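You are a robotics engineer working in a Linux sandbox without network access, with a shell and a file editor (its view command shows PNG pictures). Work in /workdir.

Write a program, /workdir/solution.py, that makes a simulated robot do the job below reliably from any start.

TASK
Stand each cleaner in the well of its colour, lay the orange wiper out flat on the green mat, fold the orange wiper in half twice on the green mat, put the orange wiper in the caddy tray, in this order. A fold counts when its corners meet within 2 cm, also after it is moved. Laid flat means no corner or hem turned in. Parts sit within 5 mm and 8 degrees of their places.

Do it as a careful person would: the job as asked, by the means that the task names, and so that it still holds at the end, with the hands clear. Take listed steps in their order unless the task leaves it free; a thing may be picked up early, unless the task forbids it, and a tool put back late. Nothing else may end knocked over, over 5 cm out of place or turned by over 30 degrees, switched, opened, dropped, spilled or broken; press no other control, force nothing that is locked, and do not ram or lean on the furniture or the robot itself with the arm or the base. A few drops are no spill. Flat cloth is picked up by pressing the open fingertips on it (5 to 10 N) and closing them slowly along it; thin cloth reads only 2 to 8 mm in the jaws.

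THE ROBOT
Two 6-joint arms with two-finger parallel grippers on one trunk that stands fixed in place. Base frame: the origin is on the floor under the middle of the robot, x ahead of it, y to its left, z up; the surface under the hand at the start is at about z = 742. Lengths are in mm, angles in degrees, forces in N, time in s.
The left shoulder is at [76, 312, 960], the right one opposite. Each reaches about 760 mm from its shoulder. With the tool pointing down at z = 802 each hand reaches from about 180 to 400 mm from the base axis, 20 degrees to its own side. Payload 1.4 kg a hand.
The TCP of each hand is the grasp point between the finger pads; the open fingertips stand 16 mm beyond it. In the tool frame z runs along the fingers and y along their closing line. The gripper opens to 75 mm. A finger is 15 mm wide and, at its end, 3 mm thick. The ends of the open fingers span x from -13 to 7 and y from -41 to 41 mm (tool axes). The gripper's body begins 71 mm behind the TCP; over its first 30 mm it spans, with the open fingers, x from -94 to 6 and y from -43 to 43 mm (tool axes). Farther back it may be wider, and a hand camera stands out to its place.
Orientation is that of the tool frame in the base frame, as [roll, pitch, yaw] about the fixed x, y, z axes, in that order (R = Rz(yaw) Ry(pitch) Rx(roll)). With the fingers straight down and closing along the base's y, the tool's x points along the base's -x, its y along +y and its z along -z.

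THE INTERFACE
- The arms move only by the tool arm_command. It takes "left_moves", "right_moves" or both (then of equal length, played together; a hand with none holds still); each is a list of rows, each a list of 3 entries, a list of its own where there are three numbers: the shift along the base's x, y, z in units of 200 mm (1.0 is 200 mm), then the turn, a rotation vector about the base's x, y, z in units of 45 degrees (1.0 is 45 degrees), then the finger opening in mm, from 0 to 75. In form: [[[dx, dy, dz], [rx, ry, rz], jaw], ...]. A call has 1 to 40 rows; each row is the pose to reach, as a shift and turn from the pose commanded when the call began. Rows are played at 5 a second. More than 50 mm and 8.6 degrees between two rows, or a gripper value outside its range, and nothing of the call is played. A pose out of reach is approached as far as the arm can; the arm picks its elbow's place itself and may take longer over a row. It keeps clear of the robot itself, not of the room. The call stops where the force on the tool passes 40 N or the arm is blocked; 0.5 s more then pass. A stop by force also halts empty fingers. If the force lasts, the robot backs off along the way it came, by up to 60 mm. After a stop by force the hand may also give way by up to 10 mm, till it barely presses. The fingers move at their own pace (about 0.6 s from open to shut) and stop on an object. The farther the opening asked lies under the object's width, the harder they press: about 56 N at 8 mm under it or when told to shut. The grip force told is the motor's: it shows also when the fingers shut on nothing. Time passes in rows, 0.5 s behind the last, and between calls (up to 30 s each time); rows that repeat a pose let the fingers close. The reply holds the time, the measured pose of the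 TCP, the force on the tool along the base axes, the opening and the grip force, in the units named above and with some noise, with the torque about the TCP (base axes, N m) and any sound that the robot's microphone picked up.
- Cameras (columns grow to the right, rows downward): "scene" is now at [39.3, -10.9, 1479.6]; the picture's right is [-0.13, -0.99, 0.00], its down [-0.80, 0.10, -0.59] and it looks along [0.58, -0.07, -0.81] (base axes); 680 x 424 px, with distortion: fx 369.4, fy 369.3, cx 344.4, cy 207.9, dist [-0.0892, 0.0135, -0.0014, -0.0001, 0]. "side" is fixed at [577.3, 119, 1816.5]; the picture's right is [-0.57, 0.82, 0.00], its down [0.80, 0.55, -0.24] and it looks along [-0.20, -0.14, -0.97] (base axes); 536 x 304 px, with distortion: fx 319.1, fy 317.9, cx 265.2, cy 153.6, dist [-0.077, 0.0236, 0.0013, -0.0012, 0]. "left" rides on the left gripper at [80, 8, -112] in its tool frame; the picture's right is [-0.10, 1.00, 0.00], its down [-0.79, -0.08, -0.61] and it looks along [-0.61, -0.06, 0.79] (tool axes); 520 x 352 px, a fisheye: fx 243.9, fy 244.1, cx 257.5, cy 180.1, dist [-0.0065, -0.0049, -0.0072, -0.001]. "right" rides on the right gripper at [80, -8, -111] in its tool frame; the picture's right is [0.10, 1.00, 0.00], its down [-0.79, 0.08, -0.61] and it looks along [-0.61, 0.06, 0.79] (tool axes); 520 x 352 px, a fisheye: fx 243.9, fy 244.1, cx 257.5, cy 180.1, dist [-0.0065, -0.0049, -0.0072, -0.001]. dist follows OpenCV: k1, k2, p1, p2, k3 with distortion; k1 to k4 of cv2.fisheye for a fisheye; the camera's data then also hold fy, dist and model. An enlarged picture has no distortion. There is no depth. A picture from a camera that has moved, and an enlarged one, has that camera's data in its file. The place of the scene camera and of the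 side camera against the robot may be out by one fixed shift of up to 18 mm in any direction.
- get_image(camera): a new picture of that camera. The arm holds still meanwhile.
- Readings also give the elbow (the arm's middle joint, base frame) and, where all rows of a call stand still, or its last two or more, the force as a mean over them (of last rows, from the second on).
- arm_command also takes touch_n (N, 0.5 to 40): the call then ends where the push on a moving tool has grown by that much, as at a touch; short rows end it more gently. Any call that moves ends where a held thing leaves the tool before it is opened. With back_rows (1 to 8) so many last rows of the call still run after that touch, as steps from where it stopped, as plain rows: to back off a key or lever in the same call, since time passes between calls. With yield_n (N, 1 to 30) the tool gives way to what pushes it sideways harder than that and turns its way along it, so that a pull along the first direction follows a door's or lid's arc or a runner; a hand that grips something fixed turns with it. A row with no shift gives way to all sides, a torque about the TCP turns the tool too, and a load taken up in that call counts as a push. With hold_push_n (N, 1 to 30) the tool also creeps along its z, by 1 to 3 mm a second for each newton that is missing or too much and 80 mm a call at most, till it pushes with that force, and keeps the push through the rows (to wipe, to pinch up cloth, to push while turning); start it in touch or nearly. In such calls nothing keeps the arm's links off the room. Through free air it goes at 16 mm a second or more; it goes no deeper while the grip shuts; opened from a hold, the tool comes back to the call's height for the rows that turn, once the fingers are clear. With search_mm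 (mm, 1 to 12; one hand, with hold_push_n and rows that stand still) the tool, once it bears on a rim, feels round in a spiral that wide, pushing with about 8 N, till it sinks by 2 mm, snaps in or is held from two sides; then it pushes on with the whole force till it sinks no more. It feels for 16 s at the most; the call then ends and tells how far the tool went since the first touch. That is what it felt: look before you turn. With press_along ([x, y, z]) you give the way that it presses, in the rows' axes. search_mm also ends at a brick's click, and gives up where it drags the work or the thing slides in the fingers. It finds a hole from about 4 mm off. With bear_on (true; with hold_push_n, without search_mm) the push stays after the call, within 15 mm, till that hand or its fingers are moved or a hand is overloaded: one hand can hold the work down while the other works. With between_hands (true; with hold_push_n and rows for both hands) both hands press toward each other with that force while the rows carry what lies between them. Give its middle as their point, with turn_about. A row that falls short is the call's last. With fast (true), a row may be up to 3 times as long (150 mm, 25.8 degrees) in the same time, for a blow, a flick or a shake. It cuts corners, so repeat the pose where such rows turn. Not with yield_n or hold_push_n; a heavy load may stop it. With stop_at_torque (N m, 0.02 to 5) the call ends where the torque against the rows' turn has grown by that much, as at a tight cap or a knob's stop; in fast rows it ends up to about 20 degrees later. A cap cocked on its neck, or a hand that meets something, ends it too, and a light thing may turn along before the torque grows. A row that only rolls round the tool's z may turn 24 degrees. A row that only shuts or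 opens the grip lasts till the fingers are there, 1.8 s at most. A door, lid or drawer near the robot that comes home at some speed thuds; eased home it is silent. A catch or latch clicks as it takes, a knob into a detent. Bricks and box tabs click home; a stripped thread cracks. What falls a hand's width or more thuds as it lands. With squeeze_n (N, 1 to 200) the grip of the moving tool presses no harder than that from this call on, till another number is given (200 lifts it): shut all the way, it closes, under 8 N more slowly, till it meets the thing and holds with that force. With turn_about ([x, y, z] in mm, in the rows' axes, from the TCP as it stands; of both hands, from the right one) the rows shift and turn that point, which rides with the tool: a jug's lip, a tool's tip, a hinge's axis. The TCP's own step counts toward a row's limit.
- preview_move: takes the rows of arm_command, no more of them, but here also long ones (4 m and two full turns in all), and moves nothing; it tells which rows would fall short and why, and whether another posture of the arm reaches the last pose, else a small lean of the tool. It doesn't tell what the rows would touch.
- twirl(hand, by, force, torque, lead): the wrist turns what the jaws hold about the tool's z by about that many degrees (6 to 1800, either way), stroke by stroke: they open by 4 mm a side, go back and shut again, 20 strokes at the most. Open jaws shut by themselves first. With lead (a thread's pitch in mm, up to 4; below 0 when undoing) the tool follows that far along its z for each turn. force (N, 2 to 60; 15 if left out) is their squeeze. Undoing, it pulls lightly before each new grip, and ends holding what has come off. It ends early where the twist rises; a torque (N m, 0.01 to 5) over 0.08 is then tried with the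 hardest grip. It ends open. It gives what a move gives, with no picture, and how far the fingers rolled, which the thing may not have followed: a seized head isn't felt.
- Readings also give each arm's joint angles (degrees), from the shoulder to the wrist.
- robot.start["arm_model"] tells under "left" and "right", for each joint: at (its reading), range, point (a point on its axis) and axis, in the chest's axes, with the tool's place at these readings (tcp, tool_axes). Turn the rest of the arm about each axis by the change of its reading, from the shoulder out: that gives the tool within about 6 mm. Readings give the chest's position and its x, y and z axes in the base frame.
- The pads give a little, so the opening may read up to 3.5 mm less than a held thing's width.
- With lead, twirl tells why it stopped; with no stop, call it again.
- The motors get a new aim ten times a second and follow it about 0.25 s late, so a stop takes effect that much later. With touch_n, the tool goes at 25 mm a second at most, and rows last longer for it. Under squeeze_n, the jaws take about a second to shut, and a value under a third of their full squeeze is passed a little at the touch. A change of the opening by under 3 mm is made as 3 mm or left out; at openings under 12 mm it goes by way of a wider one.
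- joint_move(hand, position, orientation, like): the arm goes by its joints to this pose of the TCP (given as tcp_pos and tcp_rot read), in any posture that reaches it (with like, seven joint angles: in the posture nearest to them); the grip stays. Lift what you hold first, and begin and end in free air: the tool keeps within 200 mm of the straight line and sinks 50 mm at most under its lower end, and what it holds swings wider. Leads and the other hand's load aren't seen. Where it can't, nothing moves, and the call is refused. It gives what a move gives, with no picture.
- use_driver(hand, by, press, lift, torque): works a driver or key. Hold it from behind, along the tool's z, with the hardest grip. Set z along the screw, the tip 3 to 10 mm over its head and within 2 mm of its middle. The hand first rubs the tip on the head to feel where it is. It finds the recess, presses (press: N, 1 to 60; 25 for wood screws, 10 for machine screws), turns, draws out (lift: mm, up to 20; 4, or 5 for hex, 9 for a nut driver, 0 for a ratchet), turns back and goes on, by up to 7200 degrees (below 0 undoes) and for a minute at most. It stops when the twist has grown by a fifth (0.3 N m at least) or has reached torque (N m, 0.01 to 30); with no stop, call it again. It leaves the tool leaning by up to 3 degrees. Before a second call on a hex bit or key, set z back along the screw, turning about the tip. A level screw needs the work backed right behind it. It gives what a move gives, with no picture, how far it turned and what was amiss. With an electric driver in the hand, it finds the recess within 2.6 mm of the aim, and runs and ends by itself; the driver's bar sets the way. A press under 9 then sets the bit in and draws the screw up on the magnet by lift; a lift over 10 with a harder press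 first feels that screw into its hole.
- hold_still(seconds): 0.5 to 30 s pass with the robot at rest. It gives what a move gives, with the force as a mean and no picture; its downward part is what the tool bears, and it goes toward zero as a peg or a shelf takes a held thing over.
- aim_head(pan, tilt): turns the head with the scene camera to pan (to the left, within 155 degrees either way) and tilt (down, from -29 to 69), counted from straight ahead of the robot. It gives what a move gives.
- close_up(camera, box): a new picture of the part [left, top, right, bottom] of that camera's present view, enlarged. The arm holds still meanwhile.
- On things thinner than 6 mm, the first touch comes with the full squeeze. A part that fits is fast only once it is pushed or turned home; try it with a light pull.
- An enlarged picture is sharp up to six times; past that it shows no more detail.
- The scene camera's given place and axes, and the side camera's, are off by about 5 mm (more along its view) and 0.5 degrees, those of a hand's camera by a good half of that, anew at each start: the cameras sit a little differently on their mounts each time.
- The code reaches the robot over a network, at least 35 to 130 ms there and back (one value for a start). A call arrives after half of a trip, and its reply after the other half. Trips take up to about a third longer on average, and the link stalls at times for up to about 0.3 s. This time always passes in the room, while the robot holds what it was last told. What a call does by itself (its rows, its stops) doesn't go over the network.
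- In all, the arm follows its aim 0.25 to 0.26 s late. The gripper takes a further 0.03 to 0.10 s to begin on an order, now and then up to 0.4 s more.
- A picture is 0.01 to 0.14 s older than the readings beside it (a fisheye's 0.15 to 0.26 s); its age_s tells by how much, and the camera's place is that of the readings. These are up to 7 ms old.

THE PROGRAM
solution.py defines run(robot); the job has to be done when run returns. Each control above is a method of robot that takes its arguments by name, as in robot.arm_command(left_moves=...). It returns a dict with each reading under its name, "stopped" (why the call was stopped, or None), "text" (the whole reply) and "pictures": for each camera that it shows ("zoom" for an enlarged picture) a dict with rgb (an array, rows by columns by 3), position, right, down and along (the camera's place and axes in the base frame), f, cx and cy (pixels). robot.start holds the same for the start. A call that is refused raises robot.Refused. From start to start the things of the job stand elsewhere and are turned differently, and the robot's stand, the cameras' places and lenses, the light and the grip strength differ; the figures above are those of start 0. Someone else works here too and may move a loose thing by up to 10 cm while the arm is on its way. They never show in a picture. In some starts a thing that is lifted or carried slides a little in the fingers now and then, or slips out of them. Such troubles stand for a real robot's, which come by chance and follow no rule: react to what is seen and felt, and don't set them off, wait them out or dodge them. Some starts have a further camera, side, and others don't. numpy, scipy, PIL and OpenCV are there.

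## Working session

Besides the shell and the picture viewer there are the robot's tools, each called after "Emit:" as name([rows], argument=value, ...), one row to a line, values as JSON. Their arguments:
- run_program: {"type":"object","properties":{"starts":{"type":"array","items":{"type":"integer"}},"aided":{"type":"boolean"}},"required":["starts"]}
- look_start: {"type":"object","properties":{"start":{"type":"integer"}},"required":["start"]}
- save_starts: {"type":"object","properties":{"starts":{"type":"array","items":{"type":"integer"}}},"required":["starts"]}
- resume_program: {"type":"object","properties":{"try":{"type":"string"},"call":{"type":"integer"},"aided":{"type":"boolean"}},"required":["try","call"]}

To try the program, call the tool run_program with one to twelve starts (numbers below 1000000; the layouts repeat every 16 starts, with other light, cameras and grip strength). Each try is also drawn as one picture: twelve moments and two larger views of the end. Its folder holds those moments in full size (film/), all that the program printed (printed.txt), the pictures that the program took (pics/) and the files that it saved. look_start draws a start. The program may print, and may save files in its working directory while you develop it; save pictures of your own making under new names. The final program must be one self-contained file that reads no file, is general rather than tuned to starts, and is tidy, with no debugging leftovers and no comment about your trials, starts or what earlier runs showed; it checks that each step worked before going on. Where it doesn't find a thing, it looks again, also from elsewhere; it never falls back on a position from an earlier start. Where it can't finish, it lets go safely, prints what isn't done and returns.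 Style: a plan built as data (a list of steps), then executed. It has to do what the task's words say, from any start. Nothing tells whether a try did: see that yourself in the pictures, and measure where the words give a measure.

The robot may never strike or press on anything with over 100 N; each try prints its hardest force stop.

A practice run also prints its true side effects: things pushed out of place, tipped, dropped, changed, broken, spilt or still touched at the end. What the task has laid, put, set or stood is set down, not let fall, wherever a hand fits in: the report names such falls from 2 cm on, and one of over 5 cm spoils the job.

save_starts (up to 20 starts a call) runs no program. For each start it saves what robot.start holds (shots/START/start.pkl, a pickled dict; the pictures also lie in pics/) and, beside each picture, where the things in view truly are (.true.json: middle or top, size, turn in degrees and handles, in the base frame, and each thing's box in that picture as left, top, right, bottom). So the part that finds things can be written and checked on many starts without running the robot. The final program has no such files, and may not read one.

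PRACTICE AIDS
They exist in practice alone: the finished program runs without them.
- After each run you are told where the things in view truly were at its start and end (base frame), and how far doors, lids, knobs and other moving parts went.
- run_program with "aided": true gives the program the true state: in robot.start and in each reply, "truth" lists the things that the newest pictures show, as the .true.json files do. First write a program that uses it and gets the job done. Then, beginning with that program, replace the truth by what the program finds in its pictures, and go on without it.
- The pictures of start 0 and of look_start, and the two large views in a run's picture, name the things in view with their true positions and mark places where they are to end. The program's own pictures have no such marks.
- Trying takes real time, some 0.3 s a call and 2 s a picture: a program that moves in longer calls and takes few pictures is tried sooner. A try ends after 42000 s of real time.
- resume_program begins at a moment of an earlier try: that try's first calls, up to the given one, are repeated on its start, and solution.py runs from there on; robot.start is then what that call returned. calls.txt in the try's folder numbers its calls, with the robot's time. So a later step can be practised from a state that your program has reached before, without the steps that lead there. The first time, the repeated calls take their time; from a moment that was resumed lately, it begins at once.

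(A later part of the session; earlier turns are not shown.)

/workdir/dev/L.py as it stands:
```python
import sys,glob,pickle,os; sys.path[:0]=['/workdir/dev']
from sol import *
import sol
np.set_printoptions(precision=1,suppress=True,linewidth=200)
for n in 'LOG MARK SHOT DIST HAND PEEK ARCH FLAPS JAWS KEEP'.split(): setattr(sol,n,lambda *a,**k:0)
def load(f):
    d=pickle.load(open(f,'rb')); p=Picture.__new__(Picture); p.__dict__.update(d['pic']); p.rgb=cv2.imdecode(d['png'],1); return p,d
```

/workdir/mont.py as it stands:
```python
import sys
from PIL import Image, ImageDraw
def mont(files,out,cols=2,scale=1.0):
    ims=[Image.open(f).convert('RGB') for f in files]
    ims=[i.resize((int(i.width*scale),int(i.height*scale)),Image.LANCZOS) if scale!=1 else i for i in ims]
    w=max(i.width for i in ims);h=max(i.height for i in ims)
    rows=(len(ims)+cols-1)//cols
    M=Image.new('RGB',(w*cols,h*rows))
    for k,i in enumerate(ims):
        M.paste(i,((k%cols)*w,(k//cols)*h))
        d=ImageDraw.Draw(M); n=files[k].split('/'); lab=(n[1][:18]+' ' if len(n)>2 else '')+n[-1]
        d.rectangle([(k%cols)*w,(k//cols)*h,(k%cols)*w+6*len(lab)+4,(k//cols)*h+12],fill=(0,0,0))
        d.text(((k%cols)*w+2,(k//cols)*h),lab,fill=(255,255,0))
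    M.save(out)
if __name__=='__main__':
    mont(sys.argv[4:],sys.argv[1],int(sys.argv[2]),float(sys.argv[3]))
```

```bash
cd /workdir && cat src/20_rig.py src/40_bench.py
```

```text
# ------------------------------------------------------- cameras and motion

class Picture:
    """A picture together with the place and lens of its camera."""

    def __init__(self, data):
        self.rgb = data["rgb"]
        self.pos = np.array(data["position"], float)
        axes = np.array([data["right"], data["down"], data["along"]], float).T
        self.rot = Rotation.from_matrix(axes).as_matrix()
        self.lens = np.array([[data["f"], 0, data["cx"]], [0, data.get("fy", data["f"]), data["cy"]], [0, 0, 1.0]])
        self.dist = np.array(data["dist"], float) if "dist" in data else np.zeros(5)
        self.fisheye = data.get("model") == "fisheye"
        self.size = vec(self.rgb.shape[1], self.rgb.shape[0])

    def pixels(self, points):
        x, y, z = np.moveaxis((np.asarray(points, float) - self.pos) @ self.rot, -1, 0)
        if self.fisheye:
            off = np.maximum(np.hypot(x, y), 1e-9)
            angle = np.minimum(np.arctan2(off, z), 1.3)
            scale = angle * np.polyval(vec(self.dist[::-1], 1), angle ** 2) / off
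            x, y = x * scale, y * scale
        else:
            k1, k2, p1, p2, k3 = self.dist
            x, y = x / np.maximum(z, 1e-3), y / np.maximum(z, 1e-3)
            r2 = x * x + y * y
            scale = np.polyval([k3, k2, k1, 1], np.minimum(r2, 2.5))
            x, y = (x * scale + 2 * p1 * x * y + p2 * (r2 + 2 * x * x),
                    y * scale + 2 * p2 * x * y + p1 * (r2 + 2 * y * y))
        return np.stack([x, y], axis=-1) * self.lens.diagonal()[:2] + self.lens[:2, 2]

    def rays(self, pixels):
        pixels = np.asarray(pixels, float)
        flat = pixels.reshape(-1, 1, 2)
        if self.fisheye:
            plane = cv2.fisheye.undistortPoints(flat, self.lens, self.dist)
        else:
            plane = cv2.undistortPointsIter(flat, self.lens, self.dist, None, None, (3, 20, 1e-6))
        return unit(at_height(plane.reshape(pixels.shape), 1.0)) @ self.rot.T

    def places(self, pixels, z):
        """Where the rays through these pixels come down to height z."""
        return strike(self.pos, self.rays(pixels), z)

    def inside(self, pixels, margin=0):
        return np.all((pixels >= margin) & (pixels <= self.size - 1 - margin), axis=-1)


def strike(origin, rays, z):
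    return origin[:2] + rays[..., :2] * ((z - origin[2]) / np.minimum(rays[..., 2], -1e-3))[..., None]


def sample(image, pixels):
    """Interpolated values of an image at any array of pixel places."""
    if image.ndim == 3:
        return np.stack([sample(image[..., k], pixels) for k in range(image.shape[2])], axis=-1)
    return ndimage.map_coordinates(image, [pixels[..., 1], pixels[..., 0]], np.float32, order=1, mode="nearest")


class Rig:
    """The robot, with the corrections found for its arms and its scene camera."""

    def __init__(self, robot):
        self.robot = robot
        self.state = dict(robot.start)
        self.arms = {hand: Arm(hand) for hand in HANDS}
        self.jaw = {hand: min(75.0, self.width(hand)) for hand in HANDS}
        self.scene_error = Pose(np.zeros(3), np.eye(3))
        self.lenses = dict(robot.start["pictures"])
        self.mounts = {hand: self.mount(hand, Picture(self.lenses[hand])) for hand in HANDS}

    def call(self, control, **arguments):
        try:
            reply = getattr(self.robot, control)(**arguments)
        except self.robot.Refused as refusal:
            raise Trouble(f"{control} was refused: {refusal}") from None
        self.state.update(reply)
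        return reply

    def reading(self, hand):
        return Pose(vec(self.state[hand + "_tcp_pos"]),
                    Rotation.from_euler("xyz", self.state[hand + "_tcp_rot"], degrees=True).as_matrix())

    def pose(self, hand):
        return self.arms[hand].true(self.reading(hand))

    def tip(self, hand):
        return tip_of(self.pose(hand))

    def width(self, hand):
        return self.state[hand + "_width"]

    def mount(self, hand, picture):
        read = self.reading(hand)
        return Pose((picture.pos - read.pos) @ read.rot, read.rot.T @ picture.rot)

    def placed(self, camera, data):
        picture = Picture(data)
        if camera == "scene":
            picture.pos, picture.rot = picture.pos + self.scene_error.pos, self.scene_error.rot @ picture.rot
        else:
            picture.pos, picture.rot = self.arms[camera].camera(self.reading(camera), self.mount(camera, picture))
        return picture

    def look(self, camera):
        self.lenses[camera] = self.call("get_image", camera=camera)["pictures"][camera]
        return self.placed(camera, self.lenses[camera])

    def view(self, camera):
        """The geometry of a camera's whole view as it is now, without a new picture."""
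        picture = self.placed(camera, self.lenses[camera])
        if camera != "scene":
            picture.pos, picture.rot = self.arms[camera].camera(self.reading(camera), self.mounts[camera])
        return picture

    def look_at(self, camera, points):
        """An enlarged picture that takes in these points."""
        view = self.view(camera)
        pixels = np.clip(view.pixels(points).reshape(-1, 2), 0, view.size)
        middle = (pixels.min(axis=0) + pixels.max(axis=0)) / 2
        half = np.minimum(np.maximum(np.ptp(pixels, axis=0) / 2 + 2, view.size / 12), view.size / 2)
        middle = np.clip(middle, half, view.size - half)
        box = [int(edge) for edge in vec(middle - half, middle + half)]
        return self.placed(camera, self.call("close_up", camera=camera, box=box)["pictures"]["zoom"])

    def wait(self, seconds):
        self.call("hold_still", seconds=seconds)

    def play(self, tracks, jaws=None, **options):
        """Play one reading a row for each hand in tracks; tell why the motion stopped, if it did."""
        count = len(next(iter(tracks.values())))
        openings = {hand: np.broadcast_to((jaws or {}).get(hand, self.jaw[hand]), count) for hand in tracks}
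        origins, done = {hand: self.reading(hand) for hand in tracks}, 0
        while done < count:
            rows = {hand: np.array([[(pose.pos - origins[hand].pos) / 200, turn_between(origins[hand].rot, pose.rot) / 45]
                                    for pose in track[done:done + 40]]) for hand, track in tracks.items()}
            # A call holds 40 rows at most, and its turn is kept well under half a circle.
            take = min(np.argmax(np.append(length(part[:, 1]) > 2.2, True)) for part in rows.values())
            stopped = self.call("arm_command", **options, **{
                hand + "_moves": [row.tolist() + [float(jaw)] for row, jaw in zip(part[:take], openings[hand][done:])]
                for hand, part in rows.items()})["stopped"]
            done += take
            origins = {hand: track[done - 1] for hand, track in tracks.items()}
            self.jaw.update({hand: float(openings[hand][done - 1]) for hand in tracks})
            if stopped:
                return stopped
            for hand, goal in origins.items():
                if "hold_push_n" not in options and length(self.reading(hand).pos - goal.pos) > 38:
                    return f"the {hand} hand fell short"
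        return None

    def try_move(self, routes, step=44.0, jaws=None, **options):
        """Lead the hands through their waypoints together, at up to step mm a row; tell why they stopped early."""
        routes = {hand: [self.reading(hand)] + [self.arms[hand].told(pose) for pose in
                                                (route if isinstance(route, list) else [route])]
                  for hand, route in routes.items()}
        legs = np.max([[max(length(b.pos - a.pos) / step, length(turn_between(a.rot, b.rot)) / 7.4, 1e-3)
                        for a, b in zip(route, route[1:])] for route in routes.values()], axis=0)
        ends = np.cumsum(vec(0, legs))
        pace = np.ones(int(np.ceil(ends[-1])) + (1 if ends[-1] > 2 else 0))
        pace[[0, -1]] = 0.5 if ends[-1] > 2 else 1.0
        marks = np.interp(np.cumsum(pace) / pace.sum() * ends[-1], ends, np.arange(len(ends)))
        leg = np.minimum(marks.astype(int), len(legs) - 1)
        tracks = {hand: [between(route[k], route[k + 1], mark - k) for k, mark in zip(leg, marks)]
                  for hand, route in routes.items()}
        return self.play(tracks, jaws, **options)

    def move(self, routes, step=44.0, jaws=None, **options):
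        stopped = self.try_move(routes, step, jaws, **options)
        if stopped:
            raise Trouble(f"a move ended early: {stopped}")

    def nudge(self, hand, pose):
        """Make a short move and let the hand come to rest."""
        start, goal = self.reading(hand), self.arms[hand].told(pose)
        count = 1 + int(max(length(goal.pos - start.pos) / 8, length(turn_between(start.rot, goal.rot)) / 4))
        stopped = self.play({hand: [between(start, goal, (k + 1) / count) for k in range(count)] + [goal]})
        if stopped:
            raise Trouble(f"a move ended early: {stopped}")

    def settle(self, poses, within=1.5):
        """Correct the hands till they rest at these poses."""
        for _ in range(4):
            if max(length(tip_of(pose) - self.tip(hand)) for hand, pose in poses.items()) < within:
                return
            self.move(poses, step=15)

    def stand(self, jaws, **options):
        """Play rows that stand still; jaws holds each hand's openings, one a row."""
        return self.play({hand: [self.reading(hand)] * len(row) for hand, row in jaws.items()}, jaws, **options)


# ---------------------------------------------------------------- the bench

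class Bench:
    """What is known about the things on the table, and safe ways among them."""

    TILTS = [at_height(tilt * toward(way), 0) for tilt in (0, 5, 10, 15, 21, 28, 35, 42, 50, 58, 66, 75, 85)
             for way in np.arange(0, 360, 20 if tilt else 360)]
    SWIVELS = np.outer((-70, -50, -35, -20, -10, 0, 10, 20, 35, 50, 70), UP)
    BENDS = (turn(TILTS)[:, None] @ turn(SWIVELS)).reshape(-1, 3, 3)
    BEND_COST = np.hypot(length(TILTS)[:, None], 1.3 * length(SWIVELS)).ravel()

    # Other people's things, from the middle of the mat: how far ahead and to the left, half the size, and the top.
    NEIGHBOURS = {"test box": (315, 890, (150, 400), 850), "contactor": (315, 960, (170, 400), 925),
                  "test chart": (350, 890, (110, 400), 1400), "shirts": (14, -800, (135, 405), 825)}

    def __init__(self, rig):
        self.rig = rig
        self.mat, self.mat_yaw, self.tray = None, 0.0, None
        self.things = dict(ROBOT_BODY)

    def on_mat(self, ahead, left):
        axis = toward(self.mat_yaw)
        return self.mat + np.multiply.outer(ahead, axis) + np.multiply.outer(left, leftward(axis))

    def obstacles(self, but=()):
        return [thing for name, thing in self.things.items() if name not in but]

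    def cheapest(self, hand, poses, cost, body, walls=(), gap=12.0):
        """Of an array of poses, the one of least cost that leaves a gap from body to everything, or None."""
        order = np.argsort(cost)[:np.isfinite(cost).sum()]
        for part in np.split(order, np.arange(8, len(order), 64)):
            some = Pose(poses.pos[part], poses.rot[part])
            clear = np.minimum(self.rig.arms[hand].clearance(some, body, [*self.obstacles(), *walls]),
                               clearance(some, body[body[:, 2] < -35], [TABLE]))
            if np.any(clear > gap):
                return Pose(*(field[np.argmax(clear > gap)] for field in some))
        return None

    def aloft(self, hand, tip, rot, room=9.0, walls=(), opening=20, after=None):
        """A pose with the fingertips at a point, turned from rot, and from the pose before, as little as can be."""
        poses = tip_pose(tip, self.BENDS @ rot)
        cost = self.BEND_COST + 15 * np.maximum(room - self.rig.arms[hand].room(poses), 0)
        if after is not None:
            cost = cost + 0.7 * length(turn_between(after.rot, poses.rot))
        cost[cost > cost.min() + 120] = np.inf
        choice = functools.partial(self.cheapest, hand, poses, cost, gripper_points(opening))
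        pose = choice(walls) or choice(walls, gap=4) or choice(gap=4)
        if pose is None:
            raise Trouble(f"the {hand} hand has no room at {np.round(tip)}")
        return pose

    def risk(self, arm, poses, body, but):
        """How little room each of an array of poses leaves to the things on the table."""
        return np.maximum(28 - arm.clearance(poses, body, self.obstacles(but)), 0) ** 2

    def way_up(self, hand, pose, height, body, but):
        """The pose at a height to which a straight way from this pose is the safest, and its risk."""
        arm, rise = self.rig.arms[hand], height - tip_of(pose)[2]
        if rise <= 0:
            return pose, 0.0
        shifts = at_height([back * toward(arm.bearing(pose.pos) + 180 + swerve) for swerve in (0, -45, 45)
                            for back in (0, 30, 60, 100, 140, 190, 240, -40, -80)], rise)
        ways = Pose(pose.pos + shifts[:, None] * np.linspace(0.125, 1, 8)[:, None], pose.rot)
        reached = arm.room(ways).min(axis=1) > min(arm.room(pose), 5) - 1
        if not reached.any():
            return self.aloft(hand, at_height(tip_of(pose), height), pose.rot, 4), 300.0
        risk = (self.risk(arm, Pose(ways.pos[reached], pose.rot), body, but).sum(axis=1)
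                + 0.3 * length(shifts[reached, :2]))
        return shifted(pose, shifts[reached][np.argmin(risk)]), risk.min()

    def route(self, hand, goal, load=(), but=()):
        """Waypoints that lead up, across and down to the goal, clear of everything."""
        arm, now = self.rig.arms[hand], self.rig.pose(hand)
        body = np.vstack([gripper_points(60), *load])
        best = np.inf, None
        for height in range(820, 1011, 20):
            (first, up), (last, down) = (self.way_up(hand, pose, height, body, but) for pose in (now, goal))
            for draw in (0, 35, 70, 115, 170):
                across = arm.swing_to(first, last, draw)
                way = stacked(across[:-1])
                lacks = np.maximum([30 - clearance(way, body, [TABLE]), 5 * (3 - arm.room(way))], 0) ** 2
                risk = 2 * (self.risk(arm, way, body, but).sum() + lacks.sum()) + up + down + height - 820 + draw / 2
                if risk < best[0]:
                    best = risk, [first] + across + [goal]
                if best[0] <= height - 800 + draw / 2:
                    break
            if best[0] <= height - 800:
                break
        return best[1]

    def travel(self, goals, jaws=None):
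        """Bring the hands to their goals, one after the other."""
        rig = self.rig
        for hand, goal in goals.items():
            other, things = rig.pose(OTHER[hand]), self.things
            self.things = {**things, **dict(enumerate(rig.arms[OTHER[hand]].limbs(other))),
                           "other hand": Cloud(placed(other, gripper_points(rig.jaw[OTHER[hand]])))}
            route, self.things = self.route(hand, goal), things
            rig.move({hand: route}, jaws=jaws)

    def park(self, *hands):
        """Raise the hands and draw them aside, out of the scene camera's way."""
        self.travel({hand: Pose(vec(300, 490 * SIDE[hand], 960), tool(0, 0)) for hand in hands})

    def find_mat(self):
        """Turn the head to the mat, find its place and level the scene camera on it."""
        rig = self.rig
        picture = Picture(rig.lenses["scene"])
        for pan in (None, 0, -35, 35):
            if pan is not None:
                rig.call("aim_head", pan=pan, tilt=58)
                picture = rig.look("scene")
            border = mat_border(picture)
            if len(border) > 100:
                break
        else:
            raise Trouble("the green mat is not to be seen")
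        rough = np.median(picture.places(border, MAT_Z), axis=0)
        rig.call("aim_head", pan=float(heading(rough + [100, 100])), tilt=58)
        picture = rig.look("scene")
        rays = picture.rays(mat_border(picture))
        centre, _, yaw = cv2.minAreaRect(np.float32(strike(picture.pos, rays, MAT_Z)))

        def misses(x):
            return mat_misfit(picture.pos + UP * x[3], rays @ turn(vec(x[4:], 0)).T, x[:2], x[2])

        x = robust_fit(misses, vec(centre, wrap(yaw, 90), 0, 0, 0), (20, 1.5), lambda x: vec(x[3] / 30, x[4:] * 3))
        if np.median(abs(misses(x))) > 1.5:
            raise Trouble("the green mat does not have the outline it should")
        self.mat, self.mat_yaw = x[:2], x[2]
        rig.scene_error = Pose(UP * x[3], turn(vec(x[4:], 0)))
        for name, (ahead, left, half, top) in self.NEIGHBOURS.items():
            self.things[name] = Block(self.on_mat(ahead, left), self.mat_yaw, half, TABLE_Z, top)

    def true_arm(self, hand):
        """Find how far a hand lies from its readings, by its camera's views of the mat and of its own fingers."""
        rig, arm, views, brightness = self.rig, self.rig.arms[hand], [], 0
        for swerve, lean, height in ((55, 25, 930), (35, -5, 990), (5, 32, 935), (-10, 0, 930),
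                                     (-35, 25, 990), (-60, 0, 950)):
            azimuth = arm.bearing(self.mat) + swerve * SIDE[hand]
            back = min((height - 640) * np.tan(np.radians(lean + 24)) - 90, 160)
            spot = self.mat - back * toward(azimuth)
            spot[0] = np.clip(spot[0], 270 + lean, 450)
            self.travel({hand: self.aloft(hand, at_height(spot, height), tool(azimuth, lean))}, {hand: 75})
            picture = Picture(rig.call("get_image", camera=hand)["pictures"][hand])
            brightness = np.maximum(brightness, picture.rgb.max(axis=-1))
            border = mat_border(picture)[::3]
            if len(border) > 40:
                views.append((rig.reading(hand), rig.mount(hand, picture), picture.rays(border) @ picture.rot))
        if len(views) < 3:
            raise Trouble(f"the {hand} hand's camera does not show the mat")
        picture.pos, picture.rot = mount = rig.mount(hand, picture)
        ends = np.array([vec(5, side * (rig.width(hand) / 2 + 2.5), 16) for side in (-1, 1)])
        seen = np.array([finger_end(brightness, near) for near in picture.pixels(ends)])
        KEEP('calib_' + hand, dict(views=views, brightness=brightness, picture=picture.__dict__, ends=ends, seen=seen, mat=self.mat, yaw=self.mat_yaw))

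        def misses(x):
            arm.errors = Arm.USUAL_ERRORS + x * Arm.ERROR_SPREAD
            cameras = [(arm.camera(read, mount), rays) for read, mount, rays in views]
            return vec(*[mat_misfit(eye.pos, rays @ eye.rot.T, self.mat, self.mat_yaw) for eye, rays in cameras])

        def prior(x):
            errors = x * Arm.ERROR_SPREAD
            picture.pos, picture.rot = mount.pos + errors[14:], turn(errors[11:14]) @ mount.rot
            return vec(x, (picture.pixels(ends) - seen).ravel() / 0.7)

        x = robust_fit(misses, np.zeros(len(Arm.ERROR_SPREAD)), (60, 15, 4), prior, weight=1 / 12)
        LOG(hand, len(views), 'errors', x, np.median(abs(misses(x))))
        if np.median(abs(misses(x))) > 4:
            raise Trouble(f"the {hand} hand's pictures do not agree with its readings")
        self.park(hand)
```

```bash
cd /workdir && cat dev/devtools.py dev/setup.py dev/expQ.py; cat dev/top.py; cat dev/seq.py
```

```text
# ================================================================ DEV ONLY
import pickle as _pickle, time as _time, os as _os
from PIL import Image as _Image
np.set_printoptions(precision=1, suppress=True, linewidth=200)
_DEV = dict(n=0, rig=None, t0=_time.time(), pics=0)
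def LOG(*a):
    rig = _DEV['rig']
    with open('dev.log', 'a') as f:
        print(f"[{_DEV['n']} t{rig.state['t']:.0f}]" if rig else '', *[round(float(x), 1) if isinstance(x, (float, np.floating)) else x for x in a], file=f)
def TRUTH(name):
    return _DEV.setdefault('truth', {}).get(name)
def CLOTH(tag=''):
    t = TRUTH('orange wiper')
    if t: LOG(tag, 'CLOTH', np.array(t['own_corners']).astype(int).tolist(), 'top', t['top_z'], 'open', str(t['lies_open']))
    return t
def HAND(h, tag=''):
    rig = _DEV['rig']; s = rig.state
    LOG(tag, h, 'tip', rig.tip(h), 'az', heading(-leftward(rig.pose(h).rot[:2, 1])), 'lean', np.degrees(np.arcsin(-rig.pose(h).rot[2, 0])), 'F', s[h + '_ft_force'], 'w', s[h + '_width'], s[h + '_gripper_force'])
def SHOT(pic, tag, marks=(), lines=(), extra=None):
    _os.makedirs('my', exist_ok=True); _DEV['pics'] += 1
    name = f"my/{_DEV['pics']:03d}_{tag}"
    im = np.ascontiguousarray(pic.rgb.copy())
    for l in lines:
        cv2.polylines(im, [np.int32(pic.pixels(l).round())], False, (0, 255, 255), 1)
    for m in marks:
        cv2.drawMarker(im, tuple(int(v) for v in pic.pixels(np.asarray(m, float)).round()), (0, 0, 255), cv2.MARKER_CROSS, 9, 1)
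    _Image.fromarray(im).save(name + '.jpg', quality=88)
    rig = _DEV['rig']
    _pickle.dump(dict(pic={k: v for k, v in pic.__dict__.items() if k != 'rgb'}, png=cv2.imencode('.png', pic.rgb)[1], truth=dict(_DEV.get('truth', {})), n=_DEV['n'],
                      poses={h: tuple(rig.pose(h)) for h in HANDS}, widths={h: rig.width(h) for h in HANDS}, extra=_plain(extra)), open(name + '.pkl', 'wb'))
def TAG(t): _DEV['tag'] = t
def TC(bench): return np.array(TRUTH('orange wiper')['own_corners']) + vec(bench.mat - TRUTH('green mat')['top'][:2], 0)
def DIST(tag, bench):
    t = TRUTH('orange wiper')
    if not t: return
    c = TC(bench); LOG(tag, 'C', c.round().astype(int).tolist(), 'd', [int(length(c[i] - c[j])) for i, j in ((0, 1), (1, 2), (2, 3), (3, 0), (0, 2), (1, 3))], 'top', t['top_z'], 'open', str(t['lies_open']))
def SEEN(w, picture, shape):
    tag = _DEV.pop('tag', 'look')
    SHOT(picture, tag, marks=TC(w.bench) if TRUTH('orange wiper') else [], extra=dict(border=shape.points, mat=w.bench.mat, yaw=w.bench.mat_yaw))
    DIST(f'== {tag} {shape.share:.3f}', w.bench)
def PEEK(w, tag, hand): SHOT(w.rig.look(hand), tag); DIST(tag, w.bench); HAND(hand)
def ARCH(w, tag, a, u):
    SHOT(w.rig.look('right'), tag, extra=dict(a=a, u=u)); HAND('right', tag)
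    if TRUTH('orange wiper'): LOG('   rel', ((TC(w.bench) - w.rig.tip('right')) @ np.array([vec(u, 0), vec(leftward(u), 0), UP]).T).round().astype(int).tolist(), 'top', _DEV['top'])
def FLAPS(w, a, u):
    if TRUTH('orange wiper'): _DEV['top'] = (TC(w.bench)[:, :2] - a) @ leftward(u) > 0; LOG('flaps', (TC(w.bench)[:, :2] - a) @ leftward(u))
def EDGE(): return 3 + 3 * (START % 2)
def LIMIT(w):
    if w.rig.state['t'] > _DEV.get('limit', 1e9): raise RuntimeError('time limit')
def _plain(x):
    if isinstance(x, dict): return {k: _plain(v) for k, v in x.items()}
    if isinstance(x, (list, tuple)): return [_plain(v) for v in x]
    if isinstance(x, Picture): return _plain(x.__dict__)
    return x
def KEEP(name, data): _pickle.dump(_plain(data), open(name + '.pkl', 'wb'))
START = int(_os.getcwd().split('start')[-1].split('_')[0]) if 'start' in _os.getcwd() else 0
_call = Rig.call
def _devcall(self, control, **k):
    _DEV['rig'] = self
    for t in self.state.get('truth', []): _DEV.setdefault('truth', {})[t['name']] = t
    r = _call(self, control, **k); _DEV['n'] += 1
    for t in r.get('truth', []): _DEV.setdefault('truth', {})[t['name']] = t
    if r.get('stopped'): LOG('  stop:', r['stopped'][:150])
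    known = ('t:', 'left_', 'right_', 'left joints allow', 'right joints allow', 'chest', 'head pan', 'taken', 'stopped')
    odd = [l for l in r['text'].split('\n') if l and not l.startswith(known) and 'it has an f' not in l]
    if odd: LOG('  text:', ' | '.join(odd)[:300])
    return r
Rig.call = _devcall
def MARK(spots):
    import glob
    f = sorted(glob.glob('my/*.pkl'))[-1]; d = _pickle.load(open(f, 'rb')); d['extra']['spots'] = [np.array(s) for s in spots]; _pickle.dump(d, open(f, 'wb'))
def ERR(bench, cleaner, rod):
    t = TRUTH(cleaner.name); m = TRUTH('green mat')
    if not (t and m and rod): return ''
    return f"err {rod.top + rod.axis * cleaner.height / 2 - t['centre'] - vec(bench.mat - m['top'][:2], 0)} tilt {t['tilt']}"
def ALONG(): return 34 + 14 * (START % 2)
def JAWS(w, tag):
    DIST(tag, w.bench); LOG('   tips', [w.rig.tip(h) for h in HANDS], [w.rig.width(h) for h in HANDS])
    if START % 4 < 2 and w.rig.state["t"] < 600: SHOT(w.rig.look_at('right', w.rig.tip('right') + 50 * np.vstack([np.eye(3), -np.eye(3)])), 'j' + tag)

def furnish(bench):
    for name, (ahead, left, half, top) in bench.NEIGHBOURS.items(): bench.things[name] = Block(bench.on_mat(ahead, left), 0, half, TABLE_Z, top)
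    for c in CLEANERS: bench.things['seat ' + c.name] = Post(bench.on_mat(64, 327 + c.seat), c.radius, 744 + c.height)
    bench.things.pop('caddy', None); bench.tray = bench.on_mat(-66, 325), 0
    for name, (ahead, left, half, top) in Caddy.PARTS.items(): bench.things[name] = Block(bench.on_mat(64 + ahead, 327 + left), 0, half, TABLE_Z, top)

def setup(robot):
    rig = Rig(robot); bench = Bench(rig); w = Wiper(bench)
    if 'green mat' not in _DEV.get('truth', {}):
        for t in robot.start.get('truth', []): _DEV.setdefault('truth', {})[t['name']] = t
    bench.park(*HANDS); bench.find_mat(); LOG('mat', bench.mat, bench.mat_yaw, rig.scene_error.pos, TRUTH('green mat')['top'])
    d = bench.mat - TRUTH('green mat')['top'][:2]
    furnish(bench)
    for n in ('contact cleaner can', 'alcohol bottle', 'swab tube', 'grease pen'):
        t = TRUTH(n)
        if t: bench.things[n] = Post(vec(t['centre'][:2]) + d, t['size'][0] / 2, t['foot_top_z'][1])
    for h in HANDS: bench.true_arm(h)
    save(rig, bench)
    return rig, bench, w

def save(rig, bench):
    _pickle.dump(dict(errors={h: rig.arms[h].errors for h in HANDS}, scene=tuple(rig.scene_error), mat=bench.mat, yaw=bench.mat_yaw, things={k: (type(v).__name__, tuple(v)) for k, v in bench.things.items()}, truth=_DEV['truth']), open('state.pkl', 'wb'))

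def restore(robot, folder):
    for cam in ('scene', 'left', 'right'):
        r = robot.get_image(camera=cam); robot.start.setdefault('pictures', {})[cam] = r['pictures'][cam]
        robot.start.update({k: v for k, v in r.items() if k != 'pictures'})
    rig = Rig(robot); bench = Bench(rig); w = Wiper(bench); s = _pickle.load(open(folder + '/state.pkl', 'rb'))
    for h in HANDS: rig.arms[h].errors = s['errors'][h]
    rig.scene_error = Pose(*s['scene']); bench.mat, bench.mat_yaw = s['mat'], s['yaw']; _DEV['truth'] = s['truth']; _DEV['rig'] = rig
    bench.things = {k: globals()[n](*v) for k, (n, v) in s['things'].items()}; furnish(bench)
    return rig, bench, w

def run(robot):
    try: run2(robot)
    except Trouble as e:
        LOG('TROUBLE', e)
        for h in HANDS: HAND(h, 'end')
    except Exception:
        import traceback; LOG('CRASH', traceback.format_exc()); print('CRASH')

def stagger(bench, way):
    c = TC(bench)[:, :2] @ way; return c[~_DEV['top']].mean() - c[_DEV['top']].mean()

def inspect(w, ahead, tag):
    rig, bench = w.rig, w.bench; TAG(tag); shape = w.outline(); q = shape.quad(ahead); way = leftward(unit(q[1] - q[2]))
    LOG('sides', length(q - np.roll(q, -1, 0)), 'stagger', stagger(bench, way)); more = dict(q=q, top=_DEV['top'], off=bench.mat - TRUTH('green mat')['top'][:2])
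    SHOT(rig.look_at('scene', at_height(q + .25 * (q - shape.middle), 745)), tag + '_scene', extra=more)
    for k in ((0, 3) if ahead == w.FIRST else (0,)):
        SHOT(rig.look_at('scene', at_height(q[k] + 45 * toward(np.arange(4) * 90), 745)), tag + f'_zoom{k}', extra=more)
    if ahead == w.SECOND:
        spot, az = q[0], heading(way) + 45
        bench.travel({'right': bench.aloft('right', at_height(spot + 35 * toward(az), MAT_Z + 40), tool(az, 45))}, {'right': 75}); rig.wait(.5)
        SHOT(rig.look_at('right', at_height(spot + 50 * toward(np.arange(4) * 90), 750)), tag + '_hand', extra=more); HAND('right'); bench.park('right')
    return shape, q, way

def true_flat(w):
    w.is_flat(); c = TC(w.bench)[:, :2]
    return TRUTH('orange wiper')['lies_open'] >= .97 and length(c - np.roll(c, 1, 0)).min() > 272 and length(c - np.roll(c, 2, 0)).min() > 390

def attempt(w, f):
    try: f(); return True
    except Trouble as e:
        LOG('TROUBLE', e); TAG('trouble')
        for h in HANDS: HAND(h, 'trouble')
        SHOT(w.rig.look('scene'), 'trouble'); w.let_go(); return False

def cloth(bench, until):
    w = Folder(bench); rig = w.rig
    while rig.state['t'] < until:
        good = 0
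        while rig.state['t'] < until:
            attempt(w, w.spread)
            if true_flat(w): LOG('FLAT'); break
            good += TRUTH('orange wiper')['lies_open'] >= .95
            if good >= 3: LOG('NEARLY FLAT'); break
        else: return
        if not attempt(w, w.fold_once): continue
        if not .42 < inspect(w, w.FIRST, 'half')[0].share < .58: continue
        if not attempt(w, w.fold_again): continue
        if not attempt(w, lambda: inspect(w, w.SECOND, 'quarter')): continue
        if rig.state['t'] > until - 220:
            attempt(w, w.stow); SHOT(rig.look_at('scene', at_height(bench.on_mat(-66, 325) + 130 * toward(np.arange(4) * 90), 750)), 'tray', extra=dict(mat=bench.mat)); DIST('tray', bench); return

def run2(robot):
    rig = Rig(robot); bench = Bench(rig); caddy = Caddy(bench)
    bench.park(*HANDS); bench.find_mat(); LOG('mat', bench.mat, bench.mat_yaw, rig.scene_error.pos, TRUTH('green mat')['top'])
    caddy.survey()
    for h in HANDS: bench.true_arm(h)
    save(rig, bench)
    for _ in range(4):
        try: caddy.fill()
        except Trouble as e:
            LOG('TROUBLE', e); SHOT(rig.look('scene'), 'trouble')
            for h in HANDS: HAND(h, 'trouble'); SHOT(rig.look(h), 'trouble')
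            bench.park(*HANDS)
        if caddy.is_full() or caddy.seated == set(caddy.rods): break
    LOG('SEATED', [c.colour for c in caddy.seated], 'row', caddy.row.middle - vec(bench.mat, 0), caddy.row.yaw)
    save(rig, bench); cloth(bench, rig.state['t'] + 700)
"""top.py RUN tagregex minopen maxopen cols px [starts] : rectified top views"""
import re
from L import *
from PIL import Image
def grid(T,cols,out='/workdir/v/m.png'):
    h=max(t.shape[0] for t in T); w=max(t.shape[1] for t in T); T=[np.pad(t,((0,h-t.shape[0]),(0,w-t.shape[1]),(0,0))) for t in T]; T+=[T[0]*0]*(-len(T)%cols)
    Image.fromarray(np.vstack([np.hstack(T[i:i+cols]) for i in range(0,len(T),cols)])).save(out)
def files(run,tag,starts=()):
    return [f for d in sorted(glob.glob(f'/workdir/runs/{run}_*'),key=lambda f:int(f.split('start')[1])) if not starts or d.split('start')[1] in starts for f in sorted(glob.glob(d+'/my/*.pkl')) if re.fullmatch(tag,f.split('/')[-1][4:-4])]
def name(f): return f.split('start')[1].split('/')[0]+'/'+f.split('/')[-1][:-4].lstrip('0')
def topview(f,px,half=185):
    p,d=load(f); e=d['extra']; t=d['truth']['orange wiper']; c=np.array(t['own_corners'])+vec(e['mat']-d['truth']['green mat']['top'][:2],0); mid=(e['border'].max(0)+e['border'].min(0))/2
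    s=np.linspace(half,-half,px); G=mid+np.stack(np.meshgrid(s,s,indexing='ij'),-1); im=sample(p.rgb,p.pixels(at_height(G,745.))); im=np.ascontiguousarray(np.uint8(np.clip(im*235/np.percentile(im[px//3:2*px//3,px//3:2*px//3,0],95),0,255)))
    P=lambda xy:tuple(np.int32((half-(xy-mid))[::-1]/2/half*px))
    for k,q in enumerate(c):
        a=P(p.places(p.pixels(q),745.)); cv2.circle(im,a,2,(0,0,255),-1); cv2.putText(im,f'{k}:{q[2]-743:.0f}',(int(np.clip(a[0]-10+(18 if a[0]<px/2 else -22),0,px-30)),a[1]+(26 if a[1]<px/2 else -18)),0,.36,(0,0,160))
    for q in e.get('spots',[]): cv2.drawMarker(im,P(q),(255,255,255),0,7)
    cv2.putText(im,f"{name(f)} {100*t['lies_open']:.0f}",(2,10),0,.38,(255,255,0)); return im
if __name__=='__main__':
    a=sys.argv; F=[f for f in files(a[1],a[2],a[7:]) if float(a[3])<=load(f)[1]['truth']['orange wiper']['lies_open']<=float(a[4])]
    grid([topview(f,int(a[6])) for f in F],int(a[5])); print(len(F))
import sys,glob,re
for f in sorted(glob.glob(f'/workdir/runs/{sys.argv[1]}_*/dev.log'),key=lambda f:int(f.split('start')[1].split('/')[0])):
    out=[]
    for l in open(f):
        m=re.search(r'== (\w+) ([\d.]+) C .* d (\[.*\]) top .* open ([\d.]+)',l)
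        if m and m[1] in('half','quarter'): d=eval(m[3]); out.append(f"{m[1][0].upper()}{sorted(d)[:2] if m[1]=='half' else max(d)}".replace(' ',''))
        elif m and m[1] not in('look','trouble'): out.append(f"{m[1][0]}{round(100*float(m[4]))}")
        elif 'TROUBLE' in l: out.append('!'+('miss' if 'missed' in l else 'slip' if 'left the tool' in l or 'slipped' in l else l.split('TROUBLE')[1].strip()[:34].replace(' ','_')))
        elif 'FLAT' in l: out.append('~F' if 'NEARLY' in l else 'F')
        elif 'SEATED' in l: out.append('|')
        elif 'CRASH' in l: out.append('CRASH')
    print(f.split('start')[1].split('/')[0],*out)
```

```bash
cd /workdir/dev && python seq.py 049; which gcc cc g++ clang tcc; python -c "import numba" ; python -c "import mujoco"; python top.py 049 'lay|drag' 0 1 10 190 19 21
```

```text
16 !slip !slip !slip | d28 l31 l42 l44 l34 l46 l47 l42 l35 l68 l95 l95 l88 l95 ~F H[8,26] Q50
17 | d40 d32 l47 l95 l94 l90 l85 l95 l92 l93 l97 F H[8,10] Q150
18 | d50 d38 l43 !miss l63 d37 d51 d39 d46 l47 l45 l47 l88 l93 l98 l95 l98 ~F H[29,34] Q150
19 | d25 d28 l39 l52 l66 l53 l82 l88 !miss l76 l56 l63 l72 l86 l52 l51
20 | d29 d42 l58 l88 l97 l98 F H[23,34] Q53 d45 l51 l94 l94 l96 l97 F H[18,53] Q46
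21 | d32 d46 l52 l81 !miss l71 l61 l79 l89 l91 l69 l60 l55 l58 d36 d33 l38
22 | d37 l89 l92 l96 l97 l98 F H[10,29] Q24 d26 d27 d37 d42 l44 l93 l91 l95
24 | d35 l67 l69 l67 l94 l97 F H[25,33] Q53 d27 d18 d23 d23 d40 l56 l95 l95 l94
25 | d32 d48 l47 l58 l97 F H[17,21] Q151 d40 d47 l45 l44 !miss l40 l80 l83 d40
27 | d36 d37 l47 l75 l78 l64 l75 l63 l52 l52 l71 l65 d35 l39 l40 !a_move_ended_early:_the_right_hand
30 | d31 l67 l96 l96 l98 F H[5,16] Q18 d34 l40 l50 l53 l98 F H[6,15] Q16
31 | d37 d39 l47 l46 l52 !miss l83 l82 l83 l52 l82 l87 l84 l77 l86 l86
31which: no gcc in (/usr/local/sbin:/usr/local/bin:/usr/sbin:/usr/bin:/sbin:/bin)
which: no cc in (/usr/local/sbin:/usr/local/bin:/usr/sbin:/usr/bin:/sbin:/bin)
which: no g++ in (/usr/local/sbin:/usr/local/bin:/usr/sbin:/usr/bin:/sbin:/bin)
which: no clang in (/usr/local/sbin:/usr/local/bin:/usr/sbin:/usr/bin:/sbin:/bin)
which: no tcc in (/usr/local/sbin:/usr/local/bin:/usr/sbin:/usr/bin:/sbin:/bin)
Traceback (most recent call last):
  File "<string>", line 1, in <module>
    import numba
ModuleNotFoundError: No module named 'numba'
```

View /workdir/v/m.png

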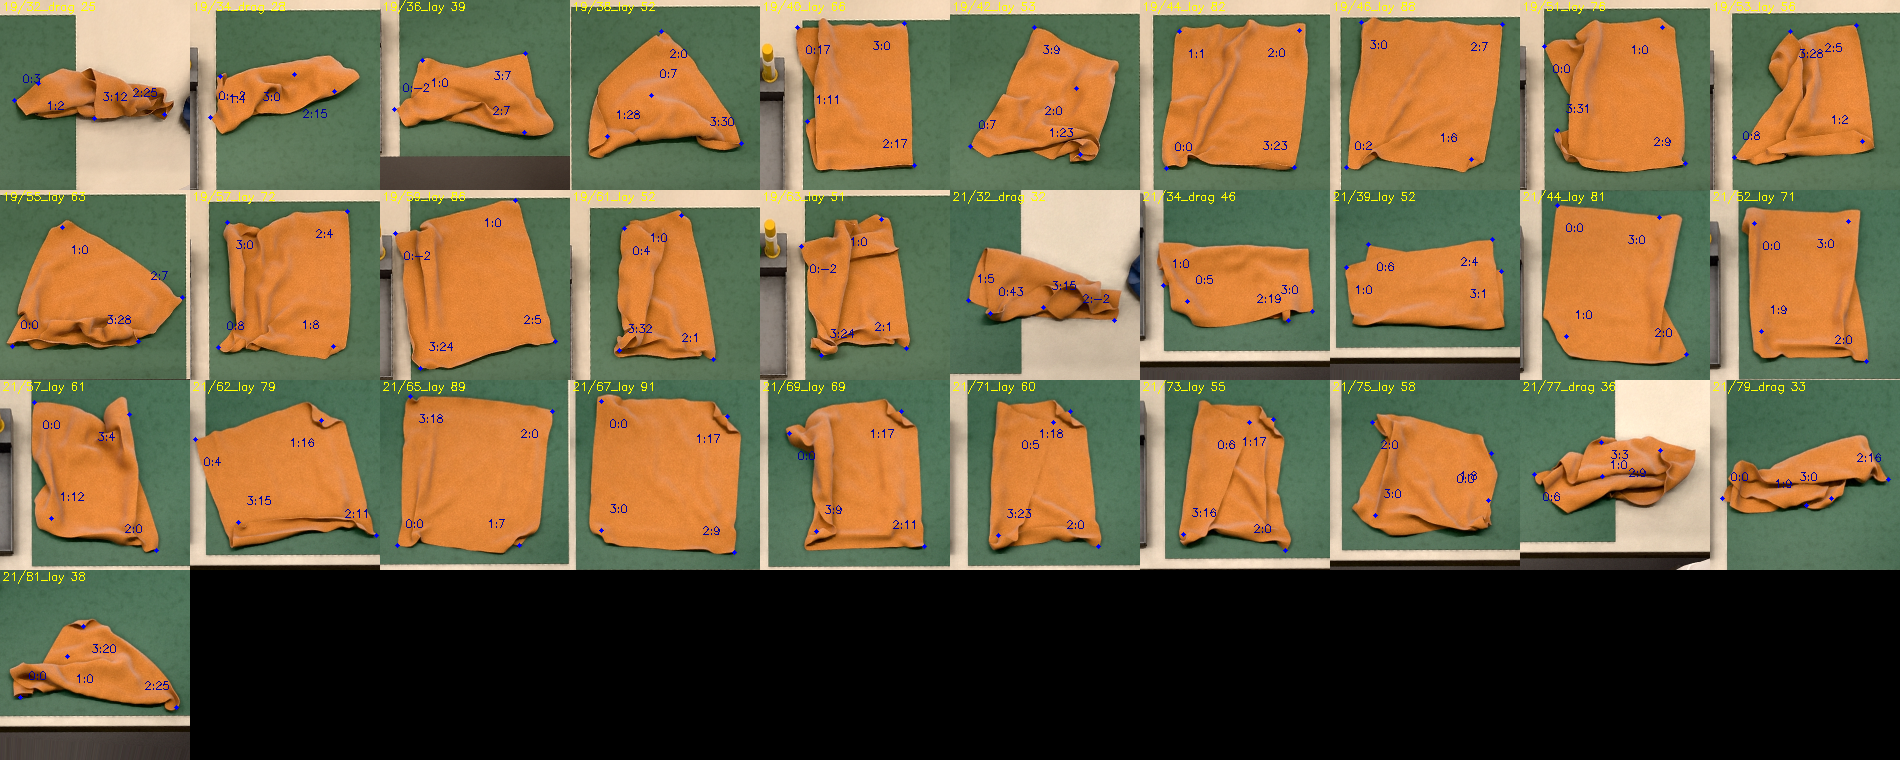

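```bash
cd /workdir && for s in 17 25; do grep -A42 "== half" runs/049_start$s/dev.log | cut -c1-210 | grep -v "right tip" | head -26; done; python mont.py v/m.png 5 0.62 $(for s in 17 18 25 30; do ls runs/049_start$s/my/*.jpg | grep -E "half_scene|pinched|_hang|_laid|quarter_scene" | tail -5; done)
```

```text
[399 t781] == half 0.489 C [[242, -197, 743], [250, -197, 750], [526, -281, 759], [526, -283, 751]] d [10, 288, 8, 296, 296, 289] top 761.0 open 0.5
[399 t781] sides [146.1 289.3 146.2 302.1] stagger -2.2
[403 t781] == look 0.489 C [[242, -197, 743], [250, -197, 750], [526, -281, 759], [526, -283, 751]] d [10, 288, 8, 296, 296, 289] top 761.0 open 0.5
[403 t781] flaps [ 150.1  142.5 -146.  -146.6]
[407 t787] strip -1.5 12.0 746.5
[417 t802] strip -0.5 4.8 745.2
[417 t802] miss 1.3
[418 t804] down [ 424.7 -119.9  744. ] left tip [ 423.5 -122.7  750.4] az -122.9 lean 36.4 F [1.8, -0.4, 9.7] w 51.8 0.1
[419 t808] shut left tip [ 434.6 -132.1  749.6] az -123.3 lean 36.9 F [5.0, -1.7, 10.6] w 1.9 53.7
[420 t809] NIP [1.9, 1.9]
[421 t809] pinched C [[244, -194, 743], [267, -207, 746], [508, -265, 757], [523, -268, 752]] d [26, 248, 16, 288, 273, 263] top 785.0 open 0.46
[424 t815] hang C [[306, -241, 760], [277, -351, 743], [297, -320, 743], [249, -160, 750]] d [115, 36, 167, 99, 81, 193] top 873.0 open 0.18
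[426 t819] laid C [[318, -245, 743], [362, -313, 743], [349, -292, 743], [251, -159, 743]] d [80, 24, 165, 109, 56, 189] top 781.0 open 0.35
[428 t821] aside C [[318, -245, 743], [362, -259, 743], [352, -247, 753], [250, -159, 743]] d [46, 18, 135, 109, 35, 150] top 784.0 open 0.29
[434 t835] == quarter 0.309 C [[318, -245, 743], [362, -259, 743], [354, -248, 753], [249, -159, 743]] d [46, 16, 138, 110, 37, 150] top 784.0 open 0.32
[434 t835] sides [178.7 142.1 166.2 197.9] stagger 1.3
[441 t844] == look 0.309 C [[318, -245, 743], [362, -259, 743], [354, -248, 753], [249, -159, 743]] d [46, 16, 138, 110, 37, 150] top 784.0 open 0.32
[447 t854] down [ 415.3 -122.9  744. ] left tip [ 415.1 -122.7  749.3] az -50.3 lean 15.4 F [-1.0, 1.1, 7.5] w 47.8 0.0
[448 t857] shut left tip [ 406. -132.  750.] az -50.4 lean 15.8 F [3.0, 1.7, 11.6] w 7.3 6.0
[449 t858] NIP [1.9]
[450 t858] taken C [[318, -245, 743], [369, -257, 743], [363, -249, 749], [249, -159, 743]] d [52, 11, 145, 110, 45, 154] top 782.0 open 0.3
[450 t858]  left tip [ 398.  -135.8  768.3] az -50.3 lean 15.2 F [0.1, 0.4, -1.5] w 1.9 43.4
[452 t860] tow C [[318, -245, 743], [387, -235, 743], [382, -231, 744], [247, -160, 743]] d [69, 6, 152, 110, 65, 158] top 789.0 open 0.27
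[452 t860]  left tip [ 349.  -105.7  771.5] az -26.5 lean 15.0 F [3.4, -4.3, -1.7] w 1.9 43.7
[454 t862] tow C [[318, -245, 743], [374, -192, 750], [367, -192, 747], [246, -161, 743]] d [77, 7, 124, 110, 72, 131] top 787.0 open 0.24
[454 t862]  left tip [301.4 -71.9 771.8] az -0.4 lean 9.3 F [-0.6, 0.2, 0.0] w 1.9 44.4
[282 t510] == half 0.493 C [[225, -158, 753], [226, -139, 743], [504, -235, 749], [510, -227, 763]] d [21, 294, 17, 293, 289, 297] top 763.0 open 0.5
[282 t510] sides [141.4 300.4 146.9 299.3] stagger 4.6
[286 t510] == look 0.493 C [[225, -158, 753], [226, -139, 743], [504, -235, 749], [510, -227, 763]] d [21, 294, 17, 293, 289, 297] top 763.0 open 0.5
[286 t510] flaps [ 144.6  149.6 -144.5 -147.7]
[290 t517] strip 4.8 0.0 746.0
[292 t518] strip 2.8 4.2 745.9
[294 t519] strip 0.5 12.0 745.4
[302 t533] strip -6.0 4.2 744.9
[302 t533] miss -4.7
[306 t537] strip -6.8 3.5 744.9
[306 t537] miss -1.2
[307 t539] down [406.  -70.5 744. ] left tip [405.7 -72.6 751.5] az -88.6 lean 41.1 F [-4.9, 4.5, 10.4] w 51.9 0.0
[308 t547] shut left tip [412.2 -78.8 751.5] az -88.9 lean 42.6 F [0.1, 2.9, 10.2] w 2.2 48.2
[309 t548] NIP [1.9, 2.2]
[310 t548] pinched C [[260, -170, 744], [237, -138, 744], [504, -224, 749], [487, -215, 763]] d [39, 280, 23, 232, 249, 262] top 782.0 open 0.44
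[313 t554] hang C [[279, -304, 743], [255, -138, 756], [306, -203, 749], [290, -254, 750]] d [168, 82, 53, 51, 104, 121] top 876.0 open 0.15
[315 t558] laid C [[362, -267, 744], [258, -133, 743], [309, -203, 743], [343, -236, 743]] d [169, 86, 47, 36, 83, 133] top 782.0 open 0.31
[317 t560] aside C [[381, -220, 743], [258, -133, 743], [306, -195, 743], [354, -203, 743]] d [150, 78, 48, 31, 79, 118] top 784.0 open 0.28
[323 t574] == quarter 0.279 C [[381, -222, 743], [258, -133, 743], [306, -196, 743], [354, -203, 743]] d [151, 79, 48, 33, 79, 118] top 787.0 open 0.3
[323 t574] sides [131.9 118.9 203.  204.1] stagger -7.1
[330 t583] == look 0.279 C [[381, -222, 743], [258, -133, 743], [306, -196, 743], [354, -203, 743]] d [151, 79, 48, 33, 79, 118] top 787.0 open 0.3
[337 t597] NIP [3.2]
[343 t620] == drag 0.401 C [[362, -455, 743], [351, -539, 743], [350, -330, 751], [435, -213, 743]] d [84, 209, 144, 252, 125, 336] top 781.0 open 0.4
[343 t620] sides [122.6 291.5 145.5 292.7] cuts [28.8 34.   4.5 65.7]
[344 t620] == look 0.401 C [[362, -455, 743], [351, -539, 743], [350, -330, 751], [435, -213, 743]] d [84, 209, 144, 252, 125, 336] top 781.0 open 0.4
[344 t620] PAIR [ 29.2 177. ]
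```

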